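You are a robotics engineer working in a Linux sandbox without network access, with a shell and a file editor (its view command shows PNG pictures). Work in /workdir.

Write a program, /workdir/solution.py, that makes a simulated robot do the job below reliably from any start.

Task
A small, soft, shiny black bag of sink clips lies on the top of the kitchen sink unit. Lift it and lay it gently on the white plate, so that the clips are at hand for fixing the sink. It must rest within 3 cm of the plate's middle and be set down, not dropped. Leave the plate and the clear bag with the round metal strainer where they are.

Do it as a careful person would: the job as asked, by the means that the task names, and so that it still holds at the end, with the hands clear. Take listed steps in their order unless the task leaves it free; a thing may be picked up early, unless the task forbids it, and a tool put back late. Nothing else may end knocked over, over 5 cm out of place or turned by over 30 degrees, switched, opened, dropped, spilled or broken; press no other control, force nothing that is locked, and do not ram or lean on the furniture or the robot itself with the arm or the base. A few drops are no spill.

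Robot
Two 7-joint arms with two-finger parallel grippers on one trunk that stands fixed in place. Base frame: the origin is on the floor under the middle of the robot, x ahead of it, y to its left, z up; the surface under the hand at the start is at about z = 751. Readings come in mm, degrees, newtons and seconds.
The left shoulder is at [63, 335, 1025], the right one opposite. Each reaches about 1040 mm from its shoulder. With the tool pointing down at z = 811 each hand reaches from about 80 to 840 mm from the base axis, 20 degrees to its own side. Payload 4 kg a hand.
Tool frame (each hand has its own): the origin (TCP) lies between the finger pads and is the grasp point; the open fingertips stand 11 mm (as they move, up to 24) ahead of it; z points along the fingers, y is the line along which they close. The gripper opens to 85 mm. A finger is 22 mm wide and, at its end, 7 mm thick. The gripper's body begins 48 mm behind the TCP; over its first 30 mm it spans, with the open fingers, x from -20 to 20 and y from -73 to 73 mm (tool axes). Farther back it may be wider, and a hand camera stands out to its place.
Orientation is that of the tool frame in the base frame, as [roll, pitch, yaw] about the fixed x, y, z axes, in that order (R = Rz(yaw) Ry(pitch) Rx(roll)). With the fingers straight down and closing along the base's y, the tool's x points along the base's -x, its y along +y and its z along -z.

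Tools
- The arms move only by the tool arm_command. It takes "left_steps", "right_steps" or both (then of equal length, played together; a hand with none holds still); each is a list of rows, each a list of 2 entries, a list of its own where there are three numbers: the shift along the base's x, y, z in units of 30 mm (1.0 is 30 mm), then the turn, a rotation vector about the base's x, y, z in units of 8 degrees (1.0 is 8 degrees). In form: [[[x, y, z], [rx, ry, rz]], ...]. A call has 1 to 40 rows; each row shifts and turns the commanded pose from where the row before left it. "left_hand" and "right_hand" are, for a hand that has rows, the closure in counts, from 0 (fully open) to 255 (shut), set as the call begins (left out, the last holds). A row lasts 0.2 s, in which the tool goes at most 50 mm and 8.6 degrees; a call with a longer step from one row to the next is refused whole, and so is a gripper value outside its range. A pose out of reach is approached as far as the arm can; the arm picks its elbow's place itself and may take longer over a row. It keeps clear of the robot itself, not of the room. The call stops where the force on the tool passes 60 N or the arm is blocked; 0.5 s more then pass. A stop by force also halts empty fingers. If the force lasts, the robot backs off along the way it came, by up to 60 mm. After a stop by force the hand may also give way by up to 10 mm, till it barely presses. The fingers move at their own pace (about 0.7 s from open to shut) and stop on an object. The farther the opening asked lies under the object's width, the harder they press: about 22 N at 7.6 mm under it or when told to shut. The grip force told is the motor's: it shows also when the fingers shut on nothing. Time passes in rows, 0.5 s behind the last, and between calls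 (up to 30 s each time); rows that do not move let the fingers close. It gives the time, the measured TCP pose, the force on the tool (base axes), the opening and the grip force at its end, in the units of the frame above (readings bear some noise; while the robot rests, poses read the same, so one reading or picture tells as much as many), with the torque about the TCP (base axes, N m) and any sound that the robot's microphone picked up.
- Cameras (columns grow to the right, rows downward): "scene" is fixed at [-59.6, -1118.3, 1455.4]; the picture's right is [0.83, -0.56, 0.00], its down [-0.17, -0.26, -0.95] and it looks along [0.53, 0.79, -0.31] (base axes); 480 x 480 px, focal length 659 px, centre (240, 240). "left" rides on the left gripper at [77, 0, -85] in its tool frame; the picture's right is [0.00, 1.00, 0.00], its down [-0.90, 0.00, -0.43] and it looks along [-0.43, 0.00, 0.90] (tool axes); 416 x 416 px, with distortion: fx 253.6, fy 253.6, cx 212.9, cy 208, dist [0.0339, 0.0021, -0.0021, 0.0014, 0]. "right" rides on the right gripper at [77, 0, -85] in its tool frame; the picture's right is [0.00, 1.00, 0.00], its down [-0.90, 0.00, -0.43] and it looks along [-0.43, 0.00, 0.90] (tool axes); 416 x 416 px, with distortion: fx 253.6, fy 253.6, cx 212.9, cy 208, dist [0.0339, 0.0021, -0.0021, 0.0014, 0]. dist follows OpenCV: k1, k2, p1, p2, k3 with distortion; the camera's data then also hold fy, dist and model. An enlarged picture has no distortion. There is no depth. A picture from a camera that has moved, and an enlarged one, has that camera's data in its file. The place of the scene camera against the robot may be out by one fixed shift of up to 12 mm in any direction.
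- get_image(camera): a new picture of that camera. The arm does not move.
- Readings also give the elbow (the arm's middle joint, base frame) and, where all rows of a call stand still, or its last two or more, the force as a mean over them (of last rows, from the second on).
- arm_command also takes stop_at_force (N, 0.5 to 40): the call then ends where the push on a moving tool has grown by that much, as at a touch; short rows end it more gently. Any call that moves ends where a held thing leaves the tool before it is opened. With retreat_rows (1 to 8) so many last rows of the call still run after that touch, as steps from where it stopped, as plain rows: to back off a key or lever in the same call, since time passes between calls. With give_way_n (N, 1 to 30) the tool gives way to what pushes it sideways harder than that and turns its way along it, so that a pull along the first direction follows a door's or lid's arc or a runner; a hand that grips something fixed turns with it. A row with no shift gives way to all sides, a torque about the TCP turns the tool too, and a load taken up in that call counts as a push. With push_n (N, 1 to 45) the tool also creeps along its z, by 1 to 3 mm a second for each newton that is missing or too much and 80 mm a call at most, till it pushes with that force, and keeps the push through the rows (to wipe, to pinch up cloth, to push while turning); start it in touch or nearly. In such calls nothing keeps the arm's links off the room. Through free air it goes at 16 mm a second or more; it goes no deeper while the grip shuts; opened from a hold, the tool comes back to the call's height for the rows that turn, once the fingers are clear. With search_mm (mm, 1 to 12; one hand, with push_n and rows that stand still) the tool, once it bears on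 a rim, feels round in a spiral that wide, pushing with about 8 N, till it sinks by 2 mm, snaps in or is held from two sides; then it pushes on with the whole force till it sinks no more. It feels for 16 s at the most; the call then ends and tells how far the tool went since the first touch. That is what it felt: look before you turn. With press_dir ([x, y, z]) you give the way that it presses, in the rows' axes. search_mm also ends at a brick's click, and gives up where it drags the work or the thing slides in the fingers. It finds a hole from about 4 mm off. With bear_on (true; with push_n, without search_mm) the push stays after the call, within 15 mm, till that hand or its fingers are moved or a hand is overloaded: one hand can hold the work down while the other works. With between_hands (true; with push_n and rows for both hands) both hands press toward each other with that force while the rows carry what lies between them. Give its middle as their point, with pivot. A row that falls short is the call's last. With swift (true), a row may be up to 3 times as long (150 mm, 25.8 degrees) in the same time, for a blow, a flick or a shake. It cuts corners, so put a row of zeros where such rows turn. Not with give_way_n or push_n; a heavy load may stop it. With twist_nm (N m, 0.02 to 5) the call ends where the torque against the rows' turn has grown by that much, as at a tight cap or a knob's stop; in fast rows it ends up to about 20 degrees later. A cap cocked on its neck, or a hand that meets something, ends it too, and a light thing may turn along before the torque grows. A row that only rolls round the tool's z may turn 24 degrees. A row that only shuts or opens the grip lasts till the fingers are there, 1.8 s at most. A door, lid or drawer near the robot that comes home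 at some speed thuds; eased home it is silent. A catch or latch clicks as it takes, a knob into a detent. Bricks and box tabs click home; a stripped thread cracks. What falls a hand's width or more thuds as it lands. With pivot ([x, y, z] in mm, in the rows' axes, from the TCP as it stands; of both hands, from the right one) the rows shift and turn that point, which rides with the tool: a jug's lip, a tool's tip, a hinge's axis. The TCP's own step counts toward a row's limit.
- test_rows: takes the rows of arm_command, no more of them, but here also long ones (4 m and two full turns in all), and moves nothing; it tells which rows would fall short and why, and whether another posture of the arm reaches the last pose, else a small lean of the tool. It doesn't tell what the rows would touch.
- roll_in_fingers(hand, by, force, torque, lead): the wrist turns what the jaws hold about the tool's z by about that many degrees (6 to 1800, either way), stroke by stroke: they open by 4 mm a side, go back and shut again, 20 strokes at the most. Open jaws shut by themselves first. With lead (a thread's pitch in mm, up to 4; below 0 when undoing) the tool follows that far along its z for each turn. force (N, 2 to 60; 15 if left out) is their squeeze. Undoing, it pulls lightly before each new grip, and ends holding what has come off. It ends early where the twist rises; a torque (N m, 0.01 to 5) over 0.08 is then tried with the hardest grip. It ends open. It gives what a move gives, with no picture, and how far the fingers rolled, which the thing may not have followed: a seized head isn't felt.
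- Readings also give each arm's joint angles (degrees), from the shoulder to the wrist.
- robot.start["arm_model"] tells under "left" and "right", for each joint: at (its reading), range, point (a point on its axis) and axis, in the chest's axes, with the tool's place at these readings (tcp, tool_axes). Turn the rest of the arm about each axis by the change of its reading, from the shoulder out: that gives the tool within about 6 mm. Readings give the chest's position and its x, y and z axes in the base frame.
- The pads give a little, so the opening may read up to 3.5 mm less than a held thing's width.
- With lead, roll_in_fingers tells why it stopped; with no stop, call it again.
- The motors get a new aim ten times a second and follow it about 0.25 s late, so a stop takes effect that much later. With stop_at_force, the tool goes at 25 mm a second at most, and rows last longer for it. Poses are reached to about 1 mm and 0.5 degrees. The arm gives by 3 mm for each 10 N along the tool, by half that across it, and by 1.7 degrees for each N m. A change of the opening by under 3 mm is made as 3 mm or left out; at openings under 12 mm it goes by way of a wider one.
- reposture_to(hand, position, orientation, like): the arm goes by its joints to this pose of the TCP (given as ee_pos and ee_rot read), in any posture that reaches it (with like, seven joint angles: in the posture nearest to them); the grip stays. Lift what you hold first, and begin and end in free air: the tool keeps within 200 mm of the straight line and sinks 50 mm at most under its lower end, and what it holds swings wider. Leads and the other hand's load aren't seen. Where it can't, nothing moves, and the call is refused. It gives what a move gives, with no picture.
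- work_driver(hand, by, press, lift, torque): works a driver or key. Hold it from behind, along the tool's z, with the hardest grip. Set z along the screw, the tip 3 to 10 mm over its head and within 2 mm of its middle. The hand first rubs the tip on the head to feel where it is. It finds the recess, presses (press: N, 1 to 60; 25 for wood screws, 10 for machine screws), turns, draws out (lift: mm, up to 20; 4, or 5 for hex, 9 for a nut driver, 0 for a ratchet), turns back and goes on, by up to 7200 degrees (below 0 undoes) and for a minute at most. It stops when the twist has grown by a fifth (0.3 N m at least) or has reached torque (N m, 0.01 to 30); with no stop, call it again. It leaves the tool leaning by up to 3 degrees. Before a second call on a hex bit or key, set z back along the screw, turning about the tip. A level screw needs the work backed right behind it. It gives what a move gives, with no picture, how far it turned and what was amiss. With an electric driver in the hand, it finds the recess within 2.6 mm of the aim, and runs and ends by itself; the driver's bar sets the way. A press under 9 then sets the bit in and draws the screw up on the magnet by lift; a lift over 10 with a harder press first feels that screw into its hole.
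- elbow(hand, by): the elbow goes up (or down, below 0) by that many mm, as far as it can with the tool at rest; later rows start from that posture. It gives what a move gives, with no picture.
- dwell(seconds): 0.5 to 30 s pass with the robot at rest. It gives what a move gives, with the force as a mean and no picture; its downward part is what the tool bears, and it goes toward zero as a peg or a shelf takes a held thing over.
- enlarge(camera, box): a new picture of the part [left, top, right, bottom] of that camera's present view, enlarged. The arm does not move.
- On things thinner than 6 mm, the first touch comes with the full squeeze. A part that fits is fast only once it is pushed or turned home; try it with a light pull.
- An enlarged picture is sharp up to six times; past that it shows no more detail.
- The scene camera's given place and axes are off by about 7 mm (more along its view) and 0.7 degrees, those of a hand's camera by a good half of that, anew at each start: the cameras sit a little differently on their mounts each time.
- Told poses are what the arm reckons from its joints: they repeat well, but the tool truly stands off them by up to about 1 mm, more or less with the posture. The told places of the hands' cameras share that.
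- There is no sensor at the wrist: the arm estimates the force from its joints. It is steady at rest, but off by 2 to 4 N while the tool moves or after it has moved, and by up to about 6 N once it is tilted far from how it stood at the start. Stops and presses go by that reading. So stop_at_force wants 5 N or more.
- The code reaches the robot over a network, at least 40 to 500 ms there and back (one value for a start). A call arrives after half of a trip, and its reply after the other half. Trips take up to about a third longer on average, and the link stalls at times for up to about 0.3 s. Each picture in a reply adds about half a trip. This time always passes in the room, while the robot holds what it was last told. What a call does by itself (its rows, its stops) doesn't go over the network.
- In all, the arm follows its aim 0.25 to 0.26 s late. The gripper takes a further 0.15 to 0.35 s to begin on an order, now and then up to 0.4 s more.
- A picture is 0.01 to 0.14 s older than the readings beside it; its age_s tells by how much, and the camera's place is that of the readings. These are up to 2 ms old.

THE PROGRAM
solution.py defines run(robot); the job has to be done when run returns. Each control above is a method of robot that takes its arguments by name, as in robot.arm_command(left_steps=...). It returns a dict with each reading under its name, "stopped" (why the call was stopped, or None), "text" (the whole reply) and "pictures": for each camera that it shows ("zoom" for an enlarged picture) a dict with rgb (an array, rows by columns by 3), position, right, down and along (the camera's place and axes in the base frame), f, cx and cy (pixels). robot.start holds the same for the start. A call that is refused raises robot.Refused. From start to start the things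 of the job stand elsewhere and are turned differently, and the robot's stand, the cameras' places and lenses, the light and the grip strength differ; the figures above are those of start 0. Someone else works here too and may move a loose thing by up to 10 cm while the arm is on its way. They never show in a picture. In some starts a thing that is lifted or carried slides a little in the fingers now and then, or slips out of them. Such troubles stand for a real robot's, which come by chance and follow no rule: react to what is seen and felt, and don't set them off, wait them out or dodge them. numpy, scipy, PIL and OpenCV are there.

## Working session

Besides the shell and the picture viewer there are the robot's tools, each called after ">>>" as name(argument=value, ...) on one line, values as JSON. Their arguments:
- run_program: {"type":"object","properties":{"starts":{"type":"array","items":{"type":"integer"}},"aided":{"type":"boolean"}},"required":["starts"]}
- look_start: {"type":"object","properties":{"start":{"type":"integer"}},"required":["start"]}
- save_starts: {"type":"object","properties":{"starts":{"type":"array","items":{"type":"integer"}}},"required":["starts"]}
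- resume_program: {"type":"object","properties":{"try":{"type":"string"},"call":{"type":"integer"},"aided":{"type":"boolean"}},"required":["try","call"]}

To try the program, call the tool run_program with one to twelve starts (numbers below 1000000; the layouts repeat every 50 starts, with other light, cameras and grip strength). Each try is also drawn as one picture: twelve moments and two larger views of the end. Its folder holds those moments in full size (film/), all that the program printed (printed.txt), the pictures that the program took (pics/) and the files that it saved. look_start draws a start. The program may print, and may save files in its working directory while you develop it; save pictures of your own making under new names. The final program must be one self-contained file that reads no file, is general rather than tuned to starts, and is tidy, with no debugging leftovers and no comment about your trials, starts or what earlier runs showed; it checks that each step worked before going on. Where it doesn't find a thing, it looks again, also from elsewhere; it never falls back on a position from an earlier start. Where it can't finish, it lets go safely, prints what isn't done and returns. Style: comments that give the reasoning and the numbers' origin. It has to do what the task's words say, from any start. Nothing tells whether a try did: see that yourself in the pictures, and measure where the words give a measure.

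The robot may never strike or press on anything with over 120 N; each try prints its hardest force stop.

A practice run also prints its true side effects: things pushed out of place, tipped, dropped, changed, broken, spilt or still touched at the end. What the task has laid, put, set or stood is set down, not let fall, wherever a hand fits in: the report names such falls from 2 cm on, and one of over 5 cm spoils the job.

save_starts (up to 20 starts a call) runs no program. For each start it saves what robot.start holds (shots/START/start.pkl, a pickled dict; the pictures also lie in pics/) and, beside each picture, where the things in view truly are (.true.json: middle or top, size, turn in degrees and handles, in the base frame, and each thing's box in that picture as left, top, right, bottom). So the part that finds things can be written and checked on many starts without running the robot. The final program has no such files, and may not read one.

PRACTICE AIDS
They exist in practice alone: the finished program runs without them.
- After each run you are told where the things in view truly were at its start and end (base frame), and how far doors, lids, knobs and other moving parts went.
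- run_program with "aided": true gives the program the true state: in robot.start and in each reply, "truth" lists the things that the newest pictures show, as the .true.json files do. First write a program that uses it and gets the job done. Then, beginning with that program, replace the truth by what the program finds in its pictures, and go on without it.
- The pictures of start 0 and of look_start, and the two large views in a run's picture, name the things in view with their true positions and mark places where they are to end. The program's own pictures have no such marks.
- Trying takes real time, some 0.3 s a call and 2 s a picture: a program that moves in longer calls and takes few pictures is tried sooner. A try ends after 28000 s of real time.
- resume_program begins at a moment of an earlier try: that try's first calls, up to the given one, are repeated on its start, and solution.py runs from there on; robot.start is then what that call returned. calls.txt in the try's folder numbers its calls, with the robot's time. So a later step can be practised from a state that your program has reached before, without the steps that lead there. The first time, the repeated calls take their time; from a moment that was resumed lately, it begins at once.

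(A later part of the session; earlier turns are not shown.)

View /workdir/dev/m1.png

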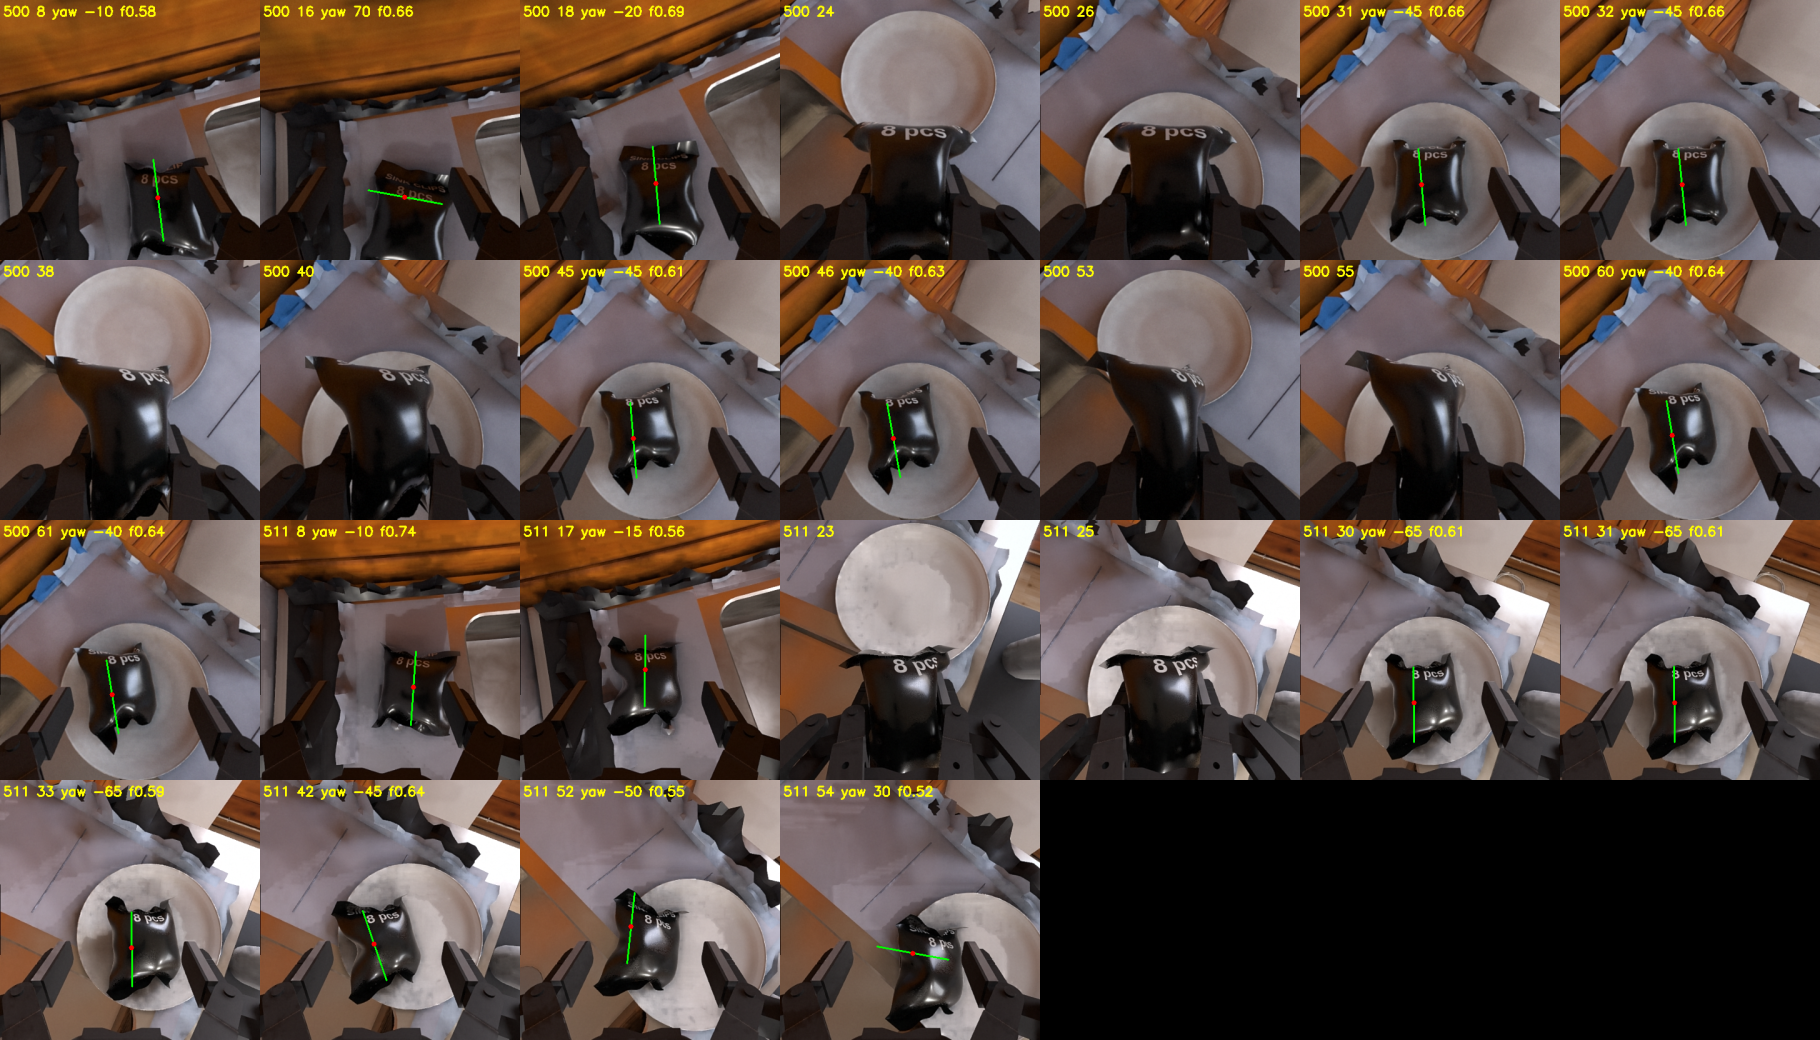

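```bash
cd /workdir; cat dev/sol.py
```

```text
"""Lay the black bag of sink clips on the white plate.

The hand cameras find the basin (which places the walls and the cabinet), the plate and the bag.
The left hand takes the bag with a light grip, carries it low, lowers it till it touches the plate,
and then measures where it lies.  Whatever went wrong on the way leads to a new look and a new grip.

Units are mm, degrees and newtons, in the robot's base frame.
"""
import itertools
from collections import namedtuple

import cv2
import numpy as np
from scipy.spatial.transform import Rotation

# The sink unit, as measured.  The robot may stand anywhere square before it, so heights are
# absolute, while x and y count from the middle of the basin, which is found in the pictures.
WORKTOP_Z = 917.0
BASIN_FLOOR_Z = 751.0
BASIN_HALF = 222.0
BASIN_CORNER = 35.0
STEEL_RIM_HALF = (240.0, 256.0)
BACK_WALL_X = 294.0
LEFT_WALL_Y = 488.0
CABINET_FRONT_X = -41.0
CABINET_UNDERSIDE_Z = 1385.0
PLAIN_X = (-270.0, 240.0)  # the worktop inside the crumpled black film that runs round its edge
PLAIN_Y = (-470.0, 405.0)

# The things, as measured.
PLATE_RADIUS = 100.0
PLATE_RIM_Z = WORKTOP_Z + 20
PLATE_FLOOR_Z = WORKTOP_Z + 5
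BAG_HALF = (46.0, 39.0, 30.0)  # length, width, height: only the width fits the 85 mm jaws freely

# The left arm.  Upper arm and forearm add up to 735 mm; 20 mm less keeps the elbow bent.
SHOULDER = np.array([63.0, 335.0, 1025.0])
WRIST_BEHIND_TCP = 310.0
WRIST_REACH = 715.0
LEAST_LEAN = 35  # a hand that leans at least this much keeps its wrist well below the cabinet

# Boxes (x, y and z ranges in the tool frame) round the open hand, for keeping it off the furniture.
HAND_BOXES = [((-11, 11), (-50, 50), (-48, 11)),  # fingers
              ((-20, 20), (-73, 73), (-78, -48)),  # knuckles
              ((-70, 95), (-25, 25), (-120, -78)),  # camera, and the box opposite it
              ((40, 95), (-45, 45), (-190, -150)),  # sensor housing on the flange
              ((-40, 40), (-40, 40), (-345, -78))]  # body and wrist
HELD_BAG_BOXES = [((-30, 30), (-18, 18), (-50, 25)), ((22, 38), (-44, 44), (20, 35))]

BAG_HANG = 45.0  # a pinched bag reaches this far below the TCP
CARRY_Z = PLATE_RIM_Z + BAG_HANG + 30  # low, so that a bag that slips has not far to fall
LOOK_HEIGHT = 95.0  # from this far above the bag's middle the camera sees all of it between the fingers
LOOK_Z = PLATE_FLOOR_Z + BAG_HALF[2] + LOOK_HEIGHT

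# Closures for gaps of 38, 27 and 15 mm.  The first pinches the bag with about 10 N; empty jaws read 0.
CLOSURES = (140, 175, 210)
HOLDING_FORCE = 4.0

# The task allows 30 mm; sheen and shadow can shift the bag's apparent middle by up to 13 mm.
ALLOWED_OFFSET = 30.0 - 13.0
ATTEMPTS = 5

Bag = namedtuple("Bag", "position yaw fit")


class Slipped(Exception):
    """The fingers missed or lost the bag."""


class Blocked(Exception):
    """An arm did not get where it was sent."""

    def __init__(self, side, position):
        super().__init__(f"the {side} hand didn't get to {np.round(position)}")


class Unfinished(Exception):
    """The job can't be done."""


# ---------------------------------------------------------------- geometry

def corners(box):
    return np.array(list(itertools.product(*box)), float)


def orientation(heading, lean, roll=0):
    """Fingers down, leaning by `lean` towards `heading`; with no roll the camera is on the far side."""
    return Rotation.from_euler("ZYX", [heading, -lean, 180], degrees=True) * Rotation.from_euler("z", roll, degrees=True)


def direction(heading):
    return np.array([np.cos(np.radians(heading)), np.sin(np.radians(heading)), 0])


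def bearing(position):
    """The direction from the left shoulder to a place."""
    x, y = np.asarray(position[:2]) - SHOULDER[:2]
    return np.degrees(np.arctan2(y, x))


def in_reach(position, rotation):
    wrist = position - rotation.apply([0, 0, WRIST_BEHIND_TCP])
    return np.linalg.norm(wrist - SHOULDER) <= WRIST_REACH


def lean_for(place):
    """The least lean with which the left hand gets above a place: leaning brings the wrist nearer."""
    for lean in range(LEAST_LEAN, 66):
        if in_reach(np.append(place[:2], LOOK_Z), orientation(bearing(place), lean)):
            return lean
    raise Unfinished(f"{np.round(place)} is out of the left arm's reach")


def pointing_at(place):
    return orientation(bearing(place), lean_for(place))


def clearance(basin, plate, points):
    """The least distance from any of the points to the furniture or the plate, which may overhang the basin."""
    x, y, z = (points - [*basin, 0]).T
    in_basin = np.minimum(BASIN_HALF - np.maximum(abs(x), abs(y)), z - BASIN_FLOOR_Z)
    return np.min([BACK_WALL_X - x, LEFT_WALL_Y - y, np.maximum(z - WORKTOP_Z, in_basin),
                   np.maximum(CABINET_FRONT_X - x, CABINET_UNDERSIDE_Z - z),
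                   np.maximum(np.linalg.norm(points[:, :2] - plate, axis=1) - PLATE_RADIUS, z - PLATE_FLOOR_Z)])


def plan_grasp(basin, plate, bag):
    """The best pose in which the hand can go straight down to the bag and up again.

    In the open that is across the bag's middle, with the lean that the plate calls for, so that the
    bag arrives there level.  Near a wall the hand may have to stand more upright, roll, or take the
    bag 20 mm off its middle.
    """
    def cost(choice):
        heading, lean, roll, shift = choice
        skew = abs((heading - roll - bag.yaw + 90) % 180 - 90)
        # Along the bag is about as good as 25 degrees askew, since its seams give way.
        return (min(skew, 90 - skew + 25) + abs(lean - wanted_lean) / 2 + abs(heading - straight) / 5
                + abs(roll) / 2 + 2 * abs(shift))

    hand = np.vstack([corners((x, y, np.linspace(*z, 1 + (z[1] - z[0]) // 15))) for x, y, z in HAND_BOXES])
    straight, wanted_lean = 5 * round(bearing(bag.position) / 5), lean_for(plate)
    # These ranges keep the wrist off its joint limits.
    choices = itertools.product(range(straight - 40, straight + 41, 5), range(wanted_lean + 20, -16, -5),
                                range(-90, 91, 15), (0, -20, 20))
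    for heading, lean, roll, shift in sorted(choices, key=cost):
        rotation = orientation(heading, lean, roll)
        bottom = bag.position + shift * direction(heading - roll)
        top = np.append(bottom[:2], max(CARRY_Z, bottom[2] + LOOK_HEIGHT))
        level = abs(rotation.apply([0, 1, 0])[2]) < 0.25  # one open finger is at most 20 mm lower
        if level and all(in_reach(end, rotation) and clearance(basin, plate, end + rotation.apply(hand)) >= 8
                         for end in (bottom, top)):
            return bottom, rotation
    raise Unfinished("it lies where the hand doesn't fit")


# ---------------------------------------------------------------- vision

def project(picture, points):
    """The pixels of points in the base frame, and which of the points are before the lens."""
    offset = points - picture["position"]
    depth = offset @ picture["along"]
    x, y = (offset @ picture[axis] / np.maximum(depth, 1.0) for axis in ("right", "down"))
    k1, k2, p1, p2, k3 = picture.get("dist", np.zeros(5))
    r2 = x * x + y * y
    radial = 1 + r2 * (k1 + r2 * (k2 + r2 * k3))
    u = x * radial + 2 * p1 * x * y + p2 * (r2 + 2 * x * x)
    v = y * radial + p1 * (r2 + 2 * y * y) + 2 * p2 * x * y
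    pixels = np.stack([picture["cx"] + picture["f"] * u, picture["cy"] + picture.get("fy", picture["f"]) * v], axis=-1)
    return pixels - 0.5, (depth > 1) & (r2 < 2)  # r2 is 1.4 in the picture's corners


def unhidden(picture, position, rotation, opening):
    """The mask of pixels not covered by the camera's own fingers, or by the bag that they hold."""
    inner = opening / 2
    boxes = [((-25, 25), (-35, 35), (-78, -55))] + (HELD_BAG_BOXES if opening < 70 else [])
    for side in (-1, 1):
        boxes += [((-11, 11), (inner * side, (inner + 7) * side), (-28, 11)),
                  ((-13, 13), ((inner - 5) * side, (inner + 20) * side), (-70, -28)),
                  ((-8, 8), (inner * side, 70 * side), (-78, -45 if opening > 70 else -32))]
    mask = np.zeros(picture["rgb"].shape[:2], np.uint8)
    mask[3:-3, 3:-3] = 1
    pinhole = dict(picture, dist=np.zeros(5))  # the lens model doesn't hold outside the picture
    for box in boxes:
        pixels, _ = project(pinhole, position + rotation.apply(corners(box)))
        hull = cv2.convexHull(np.round(pixels).astype(np.int32))
        cv2.fillConvexPoly(mask, hull, 0)
        cv2.polylines(mask, [hull], True, 0, 20)  # 10 pixels of margin for the camera's mounting error
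    return mask


class TopView:
    """A picture redrawn as seen from straight above, true to scale for things at the height z."""

    def __init__(self, picture, z, centre, half, step=2.5):
        self.eye, self.z, self.step = picture["position"], z, step
        self.xy = np.stack(np.meshgrid(*[np.arange(c - h, c + h, step) for c, h in zip(centre, half)],
                                       indexing="ij"), axis=-1)
        pixels, ahead = project(picture, np.insert(self.xy, 2, z, axis=-1))
        pixels = np.where(ahead[..., None], pixels, -1).astype(np.float32)
        self.rgb = cv2.remap(picture["rgb"].astype(np.float32), pixels, None, cv2.INTER_LINEAR,
                             borderMode=cv2.BORDER_REPLICATE)
        self.valid = cv2.remap(picture["unhidden"], pixels, None, cv2.INTER_NEAREST) > 0

    def seen_at(self, z):
        """Where the line of sight through each cell meets the height z."""
        return self.eye[:2] + (self.xy - self.eye[:2]) * (self.eye[2] - z) / (self.eye[2] - self.z)

    def disc(self, radius):
        return cv2.getStructuringElement(cv2.MORPH_ELLIPSE, (2 * round(radius / self.step) + 1,) * 2)


def outline(half_x, half_y, corner, spacing):
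    """Rows of (x, y, normal's x, normal's y) along a rectangle with rounded corners."""
    flat_x, flat_y = half_x - corner, half_y - corner
    quarter = [(half_x, y, 1, 0) for y in np.arange(spacing / 2, flat_y, spacing)]
    quarter += [(x, half_y, 0, 1) for x in np.arange(spacing / 2, flat_x, spacing)]
    quarter += [(flat_x + corner * np.cos(a), flat_y + corner * np.sin(a), np.cos(a), np.sin(a))
                for a in np.arange(spacing / 2, corner * np.pi / 2, spacing) / max(corner, 1)]
    return np.vstack([np.multiply(quarter, (sx, sy, sx, sy)) for sx in (-1, 1) for sy in (-1, 1)])


def fit_outline(views, points, least_score):
    """The best place for an outline, or None if it scores under `least_score`.

    A point votes where an edge runs its way, however faint, so the light's strength and colour
    don't matter.  Clutter earns up to 0.4 a point by chance; the score is what lies above that.
    """
    votes = seen = 0
    for view in views:
        logs = cv2.GaussianBlur(np.log(view.rgb + 15), (0, 0), 2.0 / view.step)
        gx, gy = np.gradient(logs, view.step, axis=(0, 1))
        xx, xy, yy = (cv2.GaussianBlur(np.mean(product, axis=2), (0, 0), 1.5 / view.step)
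                      for product in (gx * gx, gx * gy, gy * gy))
        total = xx + yy + 0.002 ** 2  # a slope under 0.2 % a mm is the camera's grain
        valid = view.valid.astype(np.float32)
        for x, y, nx, ny in points:
            # The sixth power halves the vote of an edge that is 20 degrees off.
            edge = ((nx * nx * xx + 2 * nx * ny * xy + ny * ny * yy) / total).astype(np.float32) ** 6
            shift = np.float32([[1, 0, -y / view.step], [0, 1, -x / view.step]])
            votes = votes + cv2.warpAffine(edge * valid, shift, valid.shape[::-1])
            seen = seen + cv2.warpAffine(valid, shift, valid.shape[::-1])
    score = (votes - 0.4 * seen) / len(points)
    best = np.unravel_index(np.argmax(score), score.shape)
    return views[0].xy[best] if score[best] >= least_score else None


def see_basin(pictures):
    """The middle of the basin, by its opening and its steel rim together, or None."""
    views = [TopView(picture, WORKTOP_Z, (570, 30), (450, 450), step=3.0) for picture in pictures]
    points = np.vstack([outline(BASIN_HALF, BASIN_HALF, BASIN_CORNER, 16), outline(*STEEL_RIM_HALF, 0, 16)])
    return fit_outline(views, points, least_score=0.2)


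def see_plate(picture, near, within=(150, 150), least_score=0.1):
    """The middle of the plate, by its rim, or None.

    A whole rim scores about 0.5 and half a rim 0.15, clutter 0.1 in a wide view and 0.07 in a close one.
    """
    view = TopView(picture, PLATE_RIM_Z, near, np.add(within, PLATE_RADIUS), step=2.0)
    return fit_outline([view], outline(PLATE_RADIUS, PLATE_RADIUS, PLATE_RADIUS, 8), least_score)


def bag_filter(yaw, step):
    """Gives the mean over the bag's footprint, less the mean over a 20 mm band round it."""
    half = round(76 / step)
    x, y = np.mgrid[-half:half + 1, -half:half + 1] * step
    c, s = np.cos(np.radians(yaw)), np.sin(np.radians(yaw))
    outside = np.maximum(abs(c * x + s * y) - BAG_HALF[0], abs(c * y - s * x) - BAG_HALF[1])
    body, band = np.clip(0.5 - outside / 8, 0, 1), np.clip(1 - abs(outside - 10) / 12, 0, 1)
    return (body / body.sum() - band / band.sum()).astype(np.float32)


def fit_bag(view, plain, allowed):
    """The best dark patch of the bag's size whose middle is in `allowed`, or None.

    Darkness counts in full only before a `plain` background; elsewhere it may as well be the black
    film or a wall.  So the bag fits with 0.5 to 0.9, and the film with 0.35 at the most.
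    """
    plain = plain & view.valid
    if plain.sum() * view.step ** 2 < 12000:  # under twice the bag's area: no background to judge by
        return None
    shade = cv2.GaussianBlur(np.log(view.rgb[..., 1] + 10), (0, 0), 1.0)
    shade = cv2.morphologyEx(shade, cv2.MORPH_OPEN, view.disc(8))  # wipes out glints and print
    # In log units shadows lie about 0.3 below the background, and the bag 0.9 or more.
    dark = np.clip((np.percentile(shade[plain], 65) - shade - 0.35) / 0.4, 0, 1)
    dark = np.where(plain, dark, np.where(view.valid, np.minimum(dark, 0.5), 0.4)).astype(np.float32)
    yaws = range(-90, 90, 5)
    fits = np.array([cv2.filter2D(dark, -1, bag_filter(yaw, view.step)) * allowed for yaw in yaws])
    turn, *cell = np.unravel_index(np.argmax(fits), fits.shape)
    # The bag is soft and no true rectangle, so its middle is that of the patch less its thin corners.
    body = cv2.morphologyEx(dark, cv2.MORPH_OPEN, view.disc(15)) > 0.6
    body &= np.linalg.norm(view.xy - view.xy[tuple(cell)], axis=-1) < 80
    if fits.max() < 0.42 or not body.any():
        return None
    return Bag(np.append(view.xy[body].mean(axis=0), view.z), yaws[turn], fits.max())


def see_bag(picture, basin, plate):
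    """The bag on the worktop or the plate, else on the basin's floor, or None."""
    def off_basin(xy):
        return abs(xy - basin).max(axis=-1) - BASIN_HALF

    view = TopView(picture, WORKTOP_Z + BAG_HALF[2], basin, (380, 600))
    behind = view.seen_at(WORKTOP_Z)
    x, y = np.moveaxis(behind - basin, -1, 0)
    plain = (off_basin(behind) > 3) & (PLAIN_X[0] < x) & (x < PLAIN_X[1]) & (PLAIN_Y[0] < y) & (y < PLAIN_Y[1])
    plain |= np.linalg.norm(behind - plate, axis=-1) < PLATE_RADIUS
    on_top = fit_bag(view, plain, off_basin(view.xy) > -20)

    view = TopView(picture, BASIN_FLOOR_Z + BAG_HALF[2], basin, (300, 300))
    plain = (off_basin(view.seen_at(BASIN_FLOOR_Z)) < -12) & (off_basin(view.seen_at(WORKTOP_Z)) < -7)
    in_basin = fit_bag(view, plain, off_basin(view.xy) < -20)
    return max(filter(None, (on_top, in_basin)), key=lambda bag: bag.fit, default=None)


# ---------------------------------------------------------------- the arms

class Arm:
    """One arm with its hand, its camera and its latest readings."""

    def __init__(self, robot, side):
        self.robot, self.side = robot, side
        self.closure = 0
        self.read(robot.start)
        self.aim = self.position, self.rotation  # rows count from the pose last commanded

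    def read(self, reply):
        self.position = np.array(reply[f"{self.side}_ee_pos"])
        self.rotation = Rotation.from_euler("xyz", reply[f"{self.side}_ee_rot"], degrees=True)
        self.opening = reply[f"{self.side}_gripper_width"]
        self.grip_force = reply[f"{self.side}_grip_force"]

    def look(self, reply=None):
        picture = (reply or self.robot.get_image(camera=self.side))["pictures"][self.side]
        return dict(picture, unhidden=unhidden(picture, self.position, self.rotation, self.opening))

    def try_move(self, position, rotation=None, step=40.0, least_rows=1, **options):
        """Go straight to a pose at `step` mm a row (0.2 s).  Tells whether it got there."""
        rotation = self.aim[1] if rotation is None else rotation
        shift, turn = position - self.aim[0], (rotation * self.aim[1].inv()).as_rotvec(degrees=True)
        count = int(np.clip(np.ceil(max(np.linalg.norm(shift) / step, np.linalg.norm(turn) / 8)), least_rows, 40))
        rows = [[(shift / count / 30).tolist(), (turn / count / 8).tolist()]] * count
        reply = self.robot.arm_command(**{f"{self.side}_steps": rows, f"{self.side}_hand": self.closure}, **options)
        self.read(reply)
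        arrived = not reply["stopped"] and self.is_at(position)
        self.aim = (position, rotation) if arrived else (self.position, self.rotation)
        return arrived

    def move(self, position, rotation=None, step=40.0):
        if not self.try_move(position, rotation, step):
            raise Blocked(self.side, position)

    def reposture(self, position, rotation, joints):
        reply = self.robot.reposture_to(hand=self.side, position=list(position), like=joints,
                                        orientation=rotation.as_euler("xyz", degrees=True).tolist())
        self.read(reply)
        self.aim = self.position, self.rotation
        if reply["stopped"] or not self.is_at(position):
            raise Blocked(self.side, position)

    def is_at(self, position):
        # A pose out of reach gives no stop.  One in reach is met to 1 mm, or 6 mm under a light load.
        return np.linalg.norm(position - self.position) < 10

    def at_height(self, z):
        return np.array([*self.aim[0][:2], z])

    def set_fingers(self, closure, rise=0.0):
        """Five rows give the fingers the second that they need."""
        self.closure = closure
        self.try_move(self.aim[0] + [0, 0, rise], least_rows=5)

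    def holds(self):
        """Whether the bag is in the fingers.  Where it has slid to a thinner part, they follow it."""
        for closure in CLOSURES:
            if 0 < self.closure < closure and self.grip_force < HOLDING_FORCE:
                self.set_fingers(closure)
        return self.closure > 0 and self.grip_force >= HOLDING_FORCE


# ---------------------------------------------------------------- the job

class Job:
    def __init__(self, robot):
        self.robot = robot
        self.left, self.right = Arm(robot, "left"), Arm(robot, "right")
        self.basin = self.plate = self.grasp = None

    def do(self):
        self.find_basin()
        self.find_plate()
        self.take_working_posture()
        for _ in range(ATTEMPTS):
            try:
                self.pick_up()
                self.carry_to_plate()
                self.set_down()
                offset = self.measure_offset()
                if offset <= ALLOWED_OFFSET:
                    return offset
                print(f"The bag lies {offset:.0f} mm from the plate's middle; taking it again.")
            except Slipped as trouble:
                print(f"Looking for the bag again: {trouble}.")
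                self.let_go()
            except Blocked as trouble:
                print(f"Beginning again: {trouble}.")
                self.let_go()
                self.take_working_posture()
        raise Unfinished(f"the bag is not in the plate's middle after {ATTEMPTS} attempts")

    def find_basin(self):
        arms = (self.left, self.right)
        self.basin = see_basin([arm.look(self.robot.start) for arm in arms])
        for shift in ([-50, 50, 0], [0, -100, 0]):
            if self.basin is None:
                for arm in arms:
                    arm.move(arm.position + shift)
                self.basin = see_basin([arm.look() for arm in arms])
        if self.basin is None:
            raise Unfinished("the sink was not found")

    def find_plate(self):
        """Find the plate with the right camera, then park that hand out of the left one's way."""
        for x, y, z, lean in ((300, -340, 1180, 15), (350, -420, 1130, 25), (300, -240, 1200, 0)):
            self.right.move(np.array([x, self.basin[1] + y, z]), orientation(0, lean, roll=180))
            self.plate = see_plate(self.right.look(), self.basin + [0, -300], (300, 250), least_score=0.18)
            if self.plate is not None:
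                self.right.move(np.array([270, -550, 1190]), orientation(-30, 0, roll=180))
                return
        raise Unfinished("the plate was not found")

    def take_working_posture(self):
        """Turn the left hand camera-up, so that it can lean, with the elbow away from the side wall.

        The turn begins low and near the body, where the arm has room before the cabinet.
        """
        self.left.move(np.array([330, 180, 1110]))
        self.left.reposture([520, 260, 1070], orientation(0, 45), joints=[110, 19, 116, 124, -46, 24, 36])

    def travel(self, position, rotation):
        """Move the empty left hand; it goes sideways only above everything on the worktop."""
        if self.left.position[2] < CARRY_Z - 5:
            self.left.move(self.left.at_height(CARRY_Z))
        self.left.move(np.array([*position[:2], max(position[2], CARRY_Z)]), rotation)
        if position[2] < CARRY_Z:
            self.left.move(position, step=25)

    def search_bag(self):
        """Look from where the hand is, then from over each part of the sink unit, the nearest first."""
        places = [np.append(self.basin + xy, LOOK_Z)
                  for xy in ((110, 290), (-90, 290), (60, 70), (-90, 0), (60, -110), (-130, -330), (70, -330))]
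        while True:
            bag = see_bag(self.left.look(), self.basin, self.plate)
            if bag:
                return bag
            if not places:
                raise Unfinished("the bag was not found")
            places.sort(key=lambda place: -np.linalg.norm(place - self.left.position))
            place = places.pop()
            self.travel(place, pointing_at(place))

    def hover_over_bag(self):
        """Bring the hand over the bag till it is seen right below, where its place is good to 8 mm."""
        for _ in range(5):
            position, rotation = plan_grasp(self.basin, self.plate, self.search_bag())
            above = position + [0, 0, LOOK_HEIGHT]
            right_below = np.linalg.norm(above - self.left.position) < 30
            if not right_below or (rotation * self.left.rotation.inv()).magnitude() > np.radians(15):
                self.travel(above, rotation)
            if right_below:
                return position, rotation
        raise Unfinished("it was never seen twice in the same place")

    def pick_up(self):
        left = self.left
        position, rotation = self.grasp = self.hover_over_bag()
        left.move(position + [0, 0, 53], rotation, step=20)  # the fingertips are just above the bag
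        # The jaws brush the bag's sides as they pass; 10 N means that a finger has landed on something.
        left.try_move(position - [0, 0, 2], step=5, stop_at_force=10)
        if left.position[2] > position[2] + 15:
            raise Slipped("the fingers didn't get round it")
        left.set_fingers(CLOSURES[0], rise=10)  # the pinched bag swells, and the fingertips reach 13 mm farther
        self.carry(left.at_height(CARRY_Z), step=10)

    def carry(self, position, rotation=None, step=25.0):
        """Move with the bag, at 125 mm/s at the most, checking the grip before and after."""
        arrived = self.left.holds() and self.left.try_move(position, rotation, step)
        if not self.left.holds():
            raise Slipped("it is not in the fingers")
        if not arrived:
            self.left.move(position, rotation, step)

    def carry_before_plate(self, short):
        self.carry(np.append(self.plate, CARRY_Z) - short * direction(bearing(self.plate)), pointing_at(self.plate))

    def find_plate_again(self):
        """The plate may have been moved.  The held bag hides what is under it, so look from short of it."""
        for short in (125, 200, 50):
            self.carry_before_plate(short)
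            plate = see_plate(self.left.look(), self.plate)
            if plate is not None:
                return plate
        raise Unfinished("the plate was not found again")

    def carry_to_plate(self):
        for _ in range(3):
            self.plate = self.find_plate_again()
            self.carry_before_plate(0)
            # From right above only half of the rim shows, but the camera's tilt error counts least.
            plate = see_plate(self.left.look(), self.plate)
            if plate is not None and np.linalg.norm(plate - self.plate) < 15:
                self.plate = plate
                self.carry_before_plate(0)
                return

    def set_down(self):
        """Lower the bag till the plate bears it, open the fingers and rise."""
        left = self.left
        touch_z = PLATE_FLOOR_Z + BAG_HANG
        # 5 N is the least force that the arm can tell from its own error.  That error may end the
        # move early, so a stop well above the plate is tried again with a firmer touch.
        for force in (5, 7, 9):
            left.try_move(left.at_height(touch_z - 15), step=4, stop_at_force=force)
            if not left.holds():
                raise Slipped("it slid out before it was set down")
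            if left.position[2] < touch_z + 12:
                break
        left.set_fingers(0, rise=-4)  # the bag flattens as it is let go, and the hand follows it
        left.move(left.at_height(LOOK_Z), step=10)

    def measure_offset(self):
        """The bag's distance from the plate's middle.  One picture gives both, so its errors cancel."""
        for shift in ([0, 0, 0], [-30, 30, 20]):
            if any(shift):
                self.left.move(self.left.position + shift)
            picture = self.left.look()
            plate = see_plate(picture, self.plate)
            bag = see_bag(picture, self.basin, self.plate)
            if plate is not None and bag:
                self.plate = plate
                return np.linalg.norm(bag.position[:2] - plate)
        raise Slipped("it is not seen with the plate")

    def let_go(self):
        """Put a bag that is still held back where it came from; leave the hand open and raised."""
        left = self.left
        if left.holds():
            position, rotation = self.grasp
            left.try_move(left.at_height(CARRY_Z), step=10)
            left.try_move(np.array([*position[:2], CARRY_Z]), rotation, step=25)
            left.try_move(position, step=6, stop_at_force=8)
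        if left.closure:
            left.set_fingers(0)
        if left.position[2] < CARRY_Z + 30:
            left.try_move(left.at_height(CARRY_Z + 30), step=15)

    def draw_back(self):
        """Take the hand 100 mm back towards the shoulder and a little up, clear of everything."""
        self.left.try_move(self.left.position - 100 * direction(bearing(self.left.position)) + [0, 0, 30])


def run(robot):
    job = Job(robot)
    try:
        offset = job.do()
    except (Unfinished, Blocked, robot.Refused) as trouble:
        job.let_go()
        print(f"Not done: the bag is not laid on the plate, because {trouble}.")
    else:
        job.draw_back()
        print(f"Done: the bag lies {offset:.0f} mm from the plate's middle.")
```

```bash
cd /workdir; ls; ls dev; cat dev/t11.py; cat dev/fault.py; cat dev/wrap.py; cat dev/ev.py; cat dev/seq.py; cat dev/ends.py; cat dev/dump.py
```

```text
dev
pics
runs
shots
solution.py
start0
D.pkl
dump.py
e1.py
e2.py
e3.py
e4.py
ends.py
ev.py
fault.py
geo.py
kin.py
lib.py
lib2.py
logs.py
m1.png
m2.png
mont.py
rect.py
seq.py
show.py
sol.py
summ.py
t1.py
t10.py
t11.py
t2.py
t3.py
t4.py
t5.py
t6.py
t7.py
t8.py
t9.py
vis.py
wrap.py
from ev import *; from ends import END,END2
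import sol,os
from scipy import ndimage
from logs import pics
np.set_printoptions(suppress=True,precision=1,linewidth=200,floatmode='fixed',sign=' ')
if not os.path.exists('dev/D.pkl'):
  D=[]
  for d in sorted(glob.glob('runs/00[78]_*')+glob.glob('runs/010_*')):
    n=int(d.split('start')[1]); b,pl=truth(d); V=views(d); B=b[:2]-[674,297]+[561,-18]
    D.append(('hover',[v for v in V if v[0]==8][0][2],B,pl,b[:2],-10,0)); p=V[-1][2]
    if n in END or n in END2: D.append(('up' if n in END else 'up2',p,B,pl,np.array({**END,**END2}[n]),bearing(pl),see_plate(p,pl)-pl))
  for d in sorted(glob.glob('runs/006_*')):
    P=pics(d); B=np.array(P[0][3]['sink clip pack']['centre'][:2])-[674,297]+[561,-18]
    for tag,c,p,T,o in P:
        if tag=='hover':
            p=dict(p,unhidden=unhidden(p,np.array(o['left_ee_pos']),Rotation.from_euler('xyz',o['left_ee_rot'],degrees=True),85))
            D.append(('odd',p,B,np.array(T['side plate']['centre'][:2]),np.array(T['sink clip pack']['centre'][:2]),0,0))
  D=[(x,r) for x in D for r in [see_bag(*x[1:4])] if r]; pickle.dump(D,open('dev/D.pkl','wb'))
D=pickle.load(open('dev/D.pkl','rb'))
def refine(p,c,op,sig,med,it=2):
    for _ in range(it):
        a=np.radians(np.arange(0,360,5)); rad=np.arange(15,80.); u=np.stack([np.cos(a),np.sin(a)],-1)
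        pts=np.insert(c[:2]+u[:,None]*rad[:,None],2,c[2],axis=-1); px=project(p,pts)[0].astype(np.float32)
        sh=np.log(cv2.remap(p['rgb'][...,1].astype(np.float32),px,None,cv2.INTER_LINEAR)+10)
        sh=ndimage.gaussian_filter1d(sh,.7,axis=0,mode='wrap')
        if op: sh=ndimage.grey_opening(sh,(1,op))
        g=ndimage.gaussian_filter1d(sh,sig,axis=1,order=1)
        r=rad[10:][g[:,10:].argmax(1)]; r=ndimage.median_filter(r,med,mode='wrap')
        c=np.append(c[:2]+2*(u*r[:,None]).mean(0),c[2])
    return c
def show(name,f):
    res={}
    for (tag,p,B,pl,t,h,off),r in D:
        h=np.radians(h); M=np.array([[np.cos(h),np.sin(h)],[-np.sin(h),np.cos(h)]])
        res.setdefault(tag,[]).append(M@(f(p,r.position)[:2]-t-off))
    print(name,*[f'{k} {np.mean(v,0)} {np.std(v,0)} {np.linalg.norm(v,axis=1).max():.0f} |' for k,v in res.items()])
show('base',lambda p,c:c)
for op in (0,9,15):
  for sig in (1,2):
    for med in (5,11):
        show((op,sig,med),lambda p,c:refine(p,c,op,sig,med))


# ---- development wrapper: logs every call and injects one fault
import pickle as _pk
_run = run
class _Log:
    def __init__(s, r):
        s.r = r; s.start = r.start; s.Refused = r.Refused; s.log = [('start', {}, r.start)]
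        s.rng = np.random.default_rng(int(abs(r.start['left_ee_pos'][0] * 1000 + r.start['right_ee_pos'][1] * 10)))
        s.kind = s.rng.choice(KINDS); s.done = False; s.held = False; s.last = r.start
        a = s.rng.uniform(0, 2 * np.pi); s.off = s.rng.uniform(30, 95) * np.array([np.cos(a), np.sin(a), 0])
        if s.kind == 'bag': s.off = np.array([[70, 0, 0], [0, 35, 0], [0, -35, 0], [35, 0, 0], [-40, 0, 0], [45, 30, 0]][s.rng.integers(6)], float)
        s.frac = s.rng.uniform(0.05, 1)
        print('fault', s.kind, s.off.round() if s.kind in ('bag', 'plate', 'plate2') else round(s.frac, 2))
    def do(s, n, **k):
        o = getattr(s.r, n)(**k); s.log.append((n, k, o))
        if 'left_ee_pos' in o: s.last = o
        return o
    def __getattr__(s, n):
        def call(**k):
            rows = k.get('left_steps', [])
            if not s.done and k.get('left_hand') and (s.kind == 'slip' and len(rows) > 12 and 'stop_at_force' not in k
                                                      or s.kind == 'late' and 'stop_at_force' in k
                                                      or s.kind == 'lift' and s.held):
                s.done = True; m = max(1, int(len(rows) * s.frac * (0.5 if s.kind == 'late' else 1)))
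                s.do(n, **dict(k, left_steps=rows[:m]))
                s.do(n, left_steps=rows[:2] if s.kind == 'slip' else [[[0, 0, 0], [0, 0, 0]]] * 2, left_hand=0)
                s.do(n, left_steps=[[[0, 0, 0], [0, 0, 0]]] * 3, left_hand=0)
                o = s.do(n, left_steps=[[[0, 0, 0], [0, 0, 0]]] * 4, left_hand=k['left_hand'])
                return dict(o, stopped='the held thing left the tool')
            if k.get('left_hand'): s.held = True
            if 'stop_at_force' in k and (s.kind == 'bag' or s.kind == 'plate' and s.held): s.done = True
            o = s.do(n, **k)
            if n == 'get_image' and not s.done and (s.kind == 'bag' and k['camera'] == 'left' or s.kind == 'plate' and s.held
                                                    or s.kind == 'plate2' and k['camera'] == 'right'):
                c = k['camera']; p = o['pictures'][c]
                M = {'true': p['position'].copy()}
                o = dict(o, pictures={c: dict(p, position=p['position'] + s.off, shift=s.off)})
            return o
        return call
_unh = unhidden
def unhidden(picture, position, rotation, opening):
    return _unh(picture, position + picture.get('shift', 0), rotation, opening)
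def run(robot):
    L = _Log(robot)
    try: _run(L)
    finally: _pk.dump(L.log, open('log.pkl', 'wb'))


# ---- development wrapper: logs every call
import pickle as _pk
_run = run
class _Log:
    def __init__(s, r):
        s.r = r; s.start = r.start; s.Refused = r.Refused; s.log = [('start', {}, r.start)]
    def __getattr__(s, n):
        def call(**k):
            o = getattr(s.r, n)(**k); s.log.append((n, k, o)); return o
        return call
def run(robot):
    L = _Log(robot)
    try: _run(L)
    finally: _pk.dump(L.log, open('log.pkl', 'wb'))
import sys,re,glob,pickle; sys.path.insert(0,'/workdir/dev')
import numpy as np,cv2
from mont import mont
from sol import *
def views(d):
    L=pickle.load(open(d+'/log.pkl','rb')); S=L[0][2]; out=[]
    for i,(n,k,o) in enumerate(L):
        if 'left_ee_pos' in o: S=o
        for c,p in o.get('pictures',{}).items():
            if c=='scene': continue
            R=Rotation.from_euler('xyz',S[c+'_ee_rot'],degrees=True)
            out.append((i,c,dict(p,unhidden=unhidden(p,np.array(S[c+'_ee_pos']),R,S[c+'_gripper_width'])),S))
    return out
import json
def truth(d):
    i=int(d.split('start')[1])%50
    T=json.load(open(sorted(glob.glob(f'/workdir/shots/{i}/**/*scene*.true.json',recursive=True))[0]))
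    T={x['name']:x for x in (T if isinstance(T,list) else T.get('things',T))}
    return np.array(T['sink clip pack']['centre']),np.array(T['side plate']['centre'][:2])
def shown(p): return (p['rgb']*(.5+.5*p['unhidden'][...,None])+(1-p['unhidden'][...,None])*np.array([0,50,0])).astype('uint8')[...,::-1].copy()
if __name__=='__main__':
    ims=[]
    for d in sorted(glob.glob(sys.argv[1])):
        b,pl=truth(d)
        for i,c,p,S in views(d):
            if i==0 or (c=='left' and S['left_ee_pos'][1]>200): continue
            v=TopView(p,PLATE_RIM_Z,pl+[5,-7],(250,250),2.)
            f=[fit_outline([v],outline(r,r,r,8)) for r in (96,99,102)]
            print(d[5:],i,c,S[c+'_gripper_width'],round(np.linalg.norm(S[c+'_ee_pos'][:2]-pl)),[((m-pl).round().astype(int).tolist(),round(float(s),2),round(float(h),2)) for m,s,h in f])
            if c=='left': ims.append(shown(p))
    mont(ims[:18],'dev/m1.png',6,300)
from ev import *
ims=[]
for d in sys.argv[1:]:
    b,pl=truth(d); B=b[:2]-[674,297]+[561,-18]
    for i,c,p,S in views(d):
        if i<7: continue
        im=p['rgb'][...,::-1].copy(); t=''
        if S[c+'_gripper_width']>70:
            r=see_bag(p,B,pl)
            if r:
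                t='yaw %d f%.2f'%(r.yaw,r.fit); u=np.r_[np.cos(np.radians(r.yaw)),np.sin(np.radians(r.yaw)),0]*46
                q=project(p,np.array([r.position-u,r.position+u,r.position]))[0].round().astype(int); cv2.line(im,tuple(q[0]),tuple(q[1]),(0,255,0),2); cv2.circle(im,tuple(q[2]),4,(0,0,255),-1)
        cv2.putText(im,'%s %d %s'%(d.split('start')[1],i,t),(5,25),0,.7,(0,255,255),2); ims.append(im)
mont(ims[:35],'dev/m1.png',7,260)
END={200:(598,-343),205:(665,-319),210:(352,-223),216:(628,-268),218:(563,-300),212:(628,-298),
301:(410,-302),302:(465,-357),303:(434,-278),304:(461,-306),306:(543,-331),307:(483,-306),308:(480,-325),309:(493,-319),311:(330,-285),313:(522,-300),314:(582,-327),315:(469,-281)}
END2={400:(575,-341),405:(671,-321),411:(331,-302),401:(391,-290),403:(452,-271),406:(540,-332),407:(480,-301),408:(475,-323),409:(498,-305),412:(632,-317),413:(514,-307)}
import pickle,sys,numpy as np
L=pickle.load(open(sys.argv[1]+'/log.pkl','rb'))
for i,(n,k,o) in enumerate(L):
    if n in('get_image',): print(i,n,k); continue
    h='right' if 'right_steps' in k else 'left'
    print(i,n[:6],h[0],len(k.get(h+'_steps',[])),k.get(h+'_hand'),k.get('stop_at_force',''),'t',o['clock'],o[h+'_ee_pos'],'F',o[h+'_force'],'w',o[h+'_gripper_width'],o[h+'_grip_force'],'el',np.round(o[h+'_elbow']).astype(int).tolist(),'q',np.round(o[h+'_joint angles']).astype(int).tolist(),(o['stopped'] or '')[:40],[v for kk,v in o.items() if 'sound' in kk] or '')
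```

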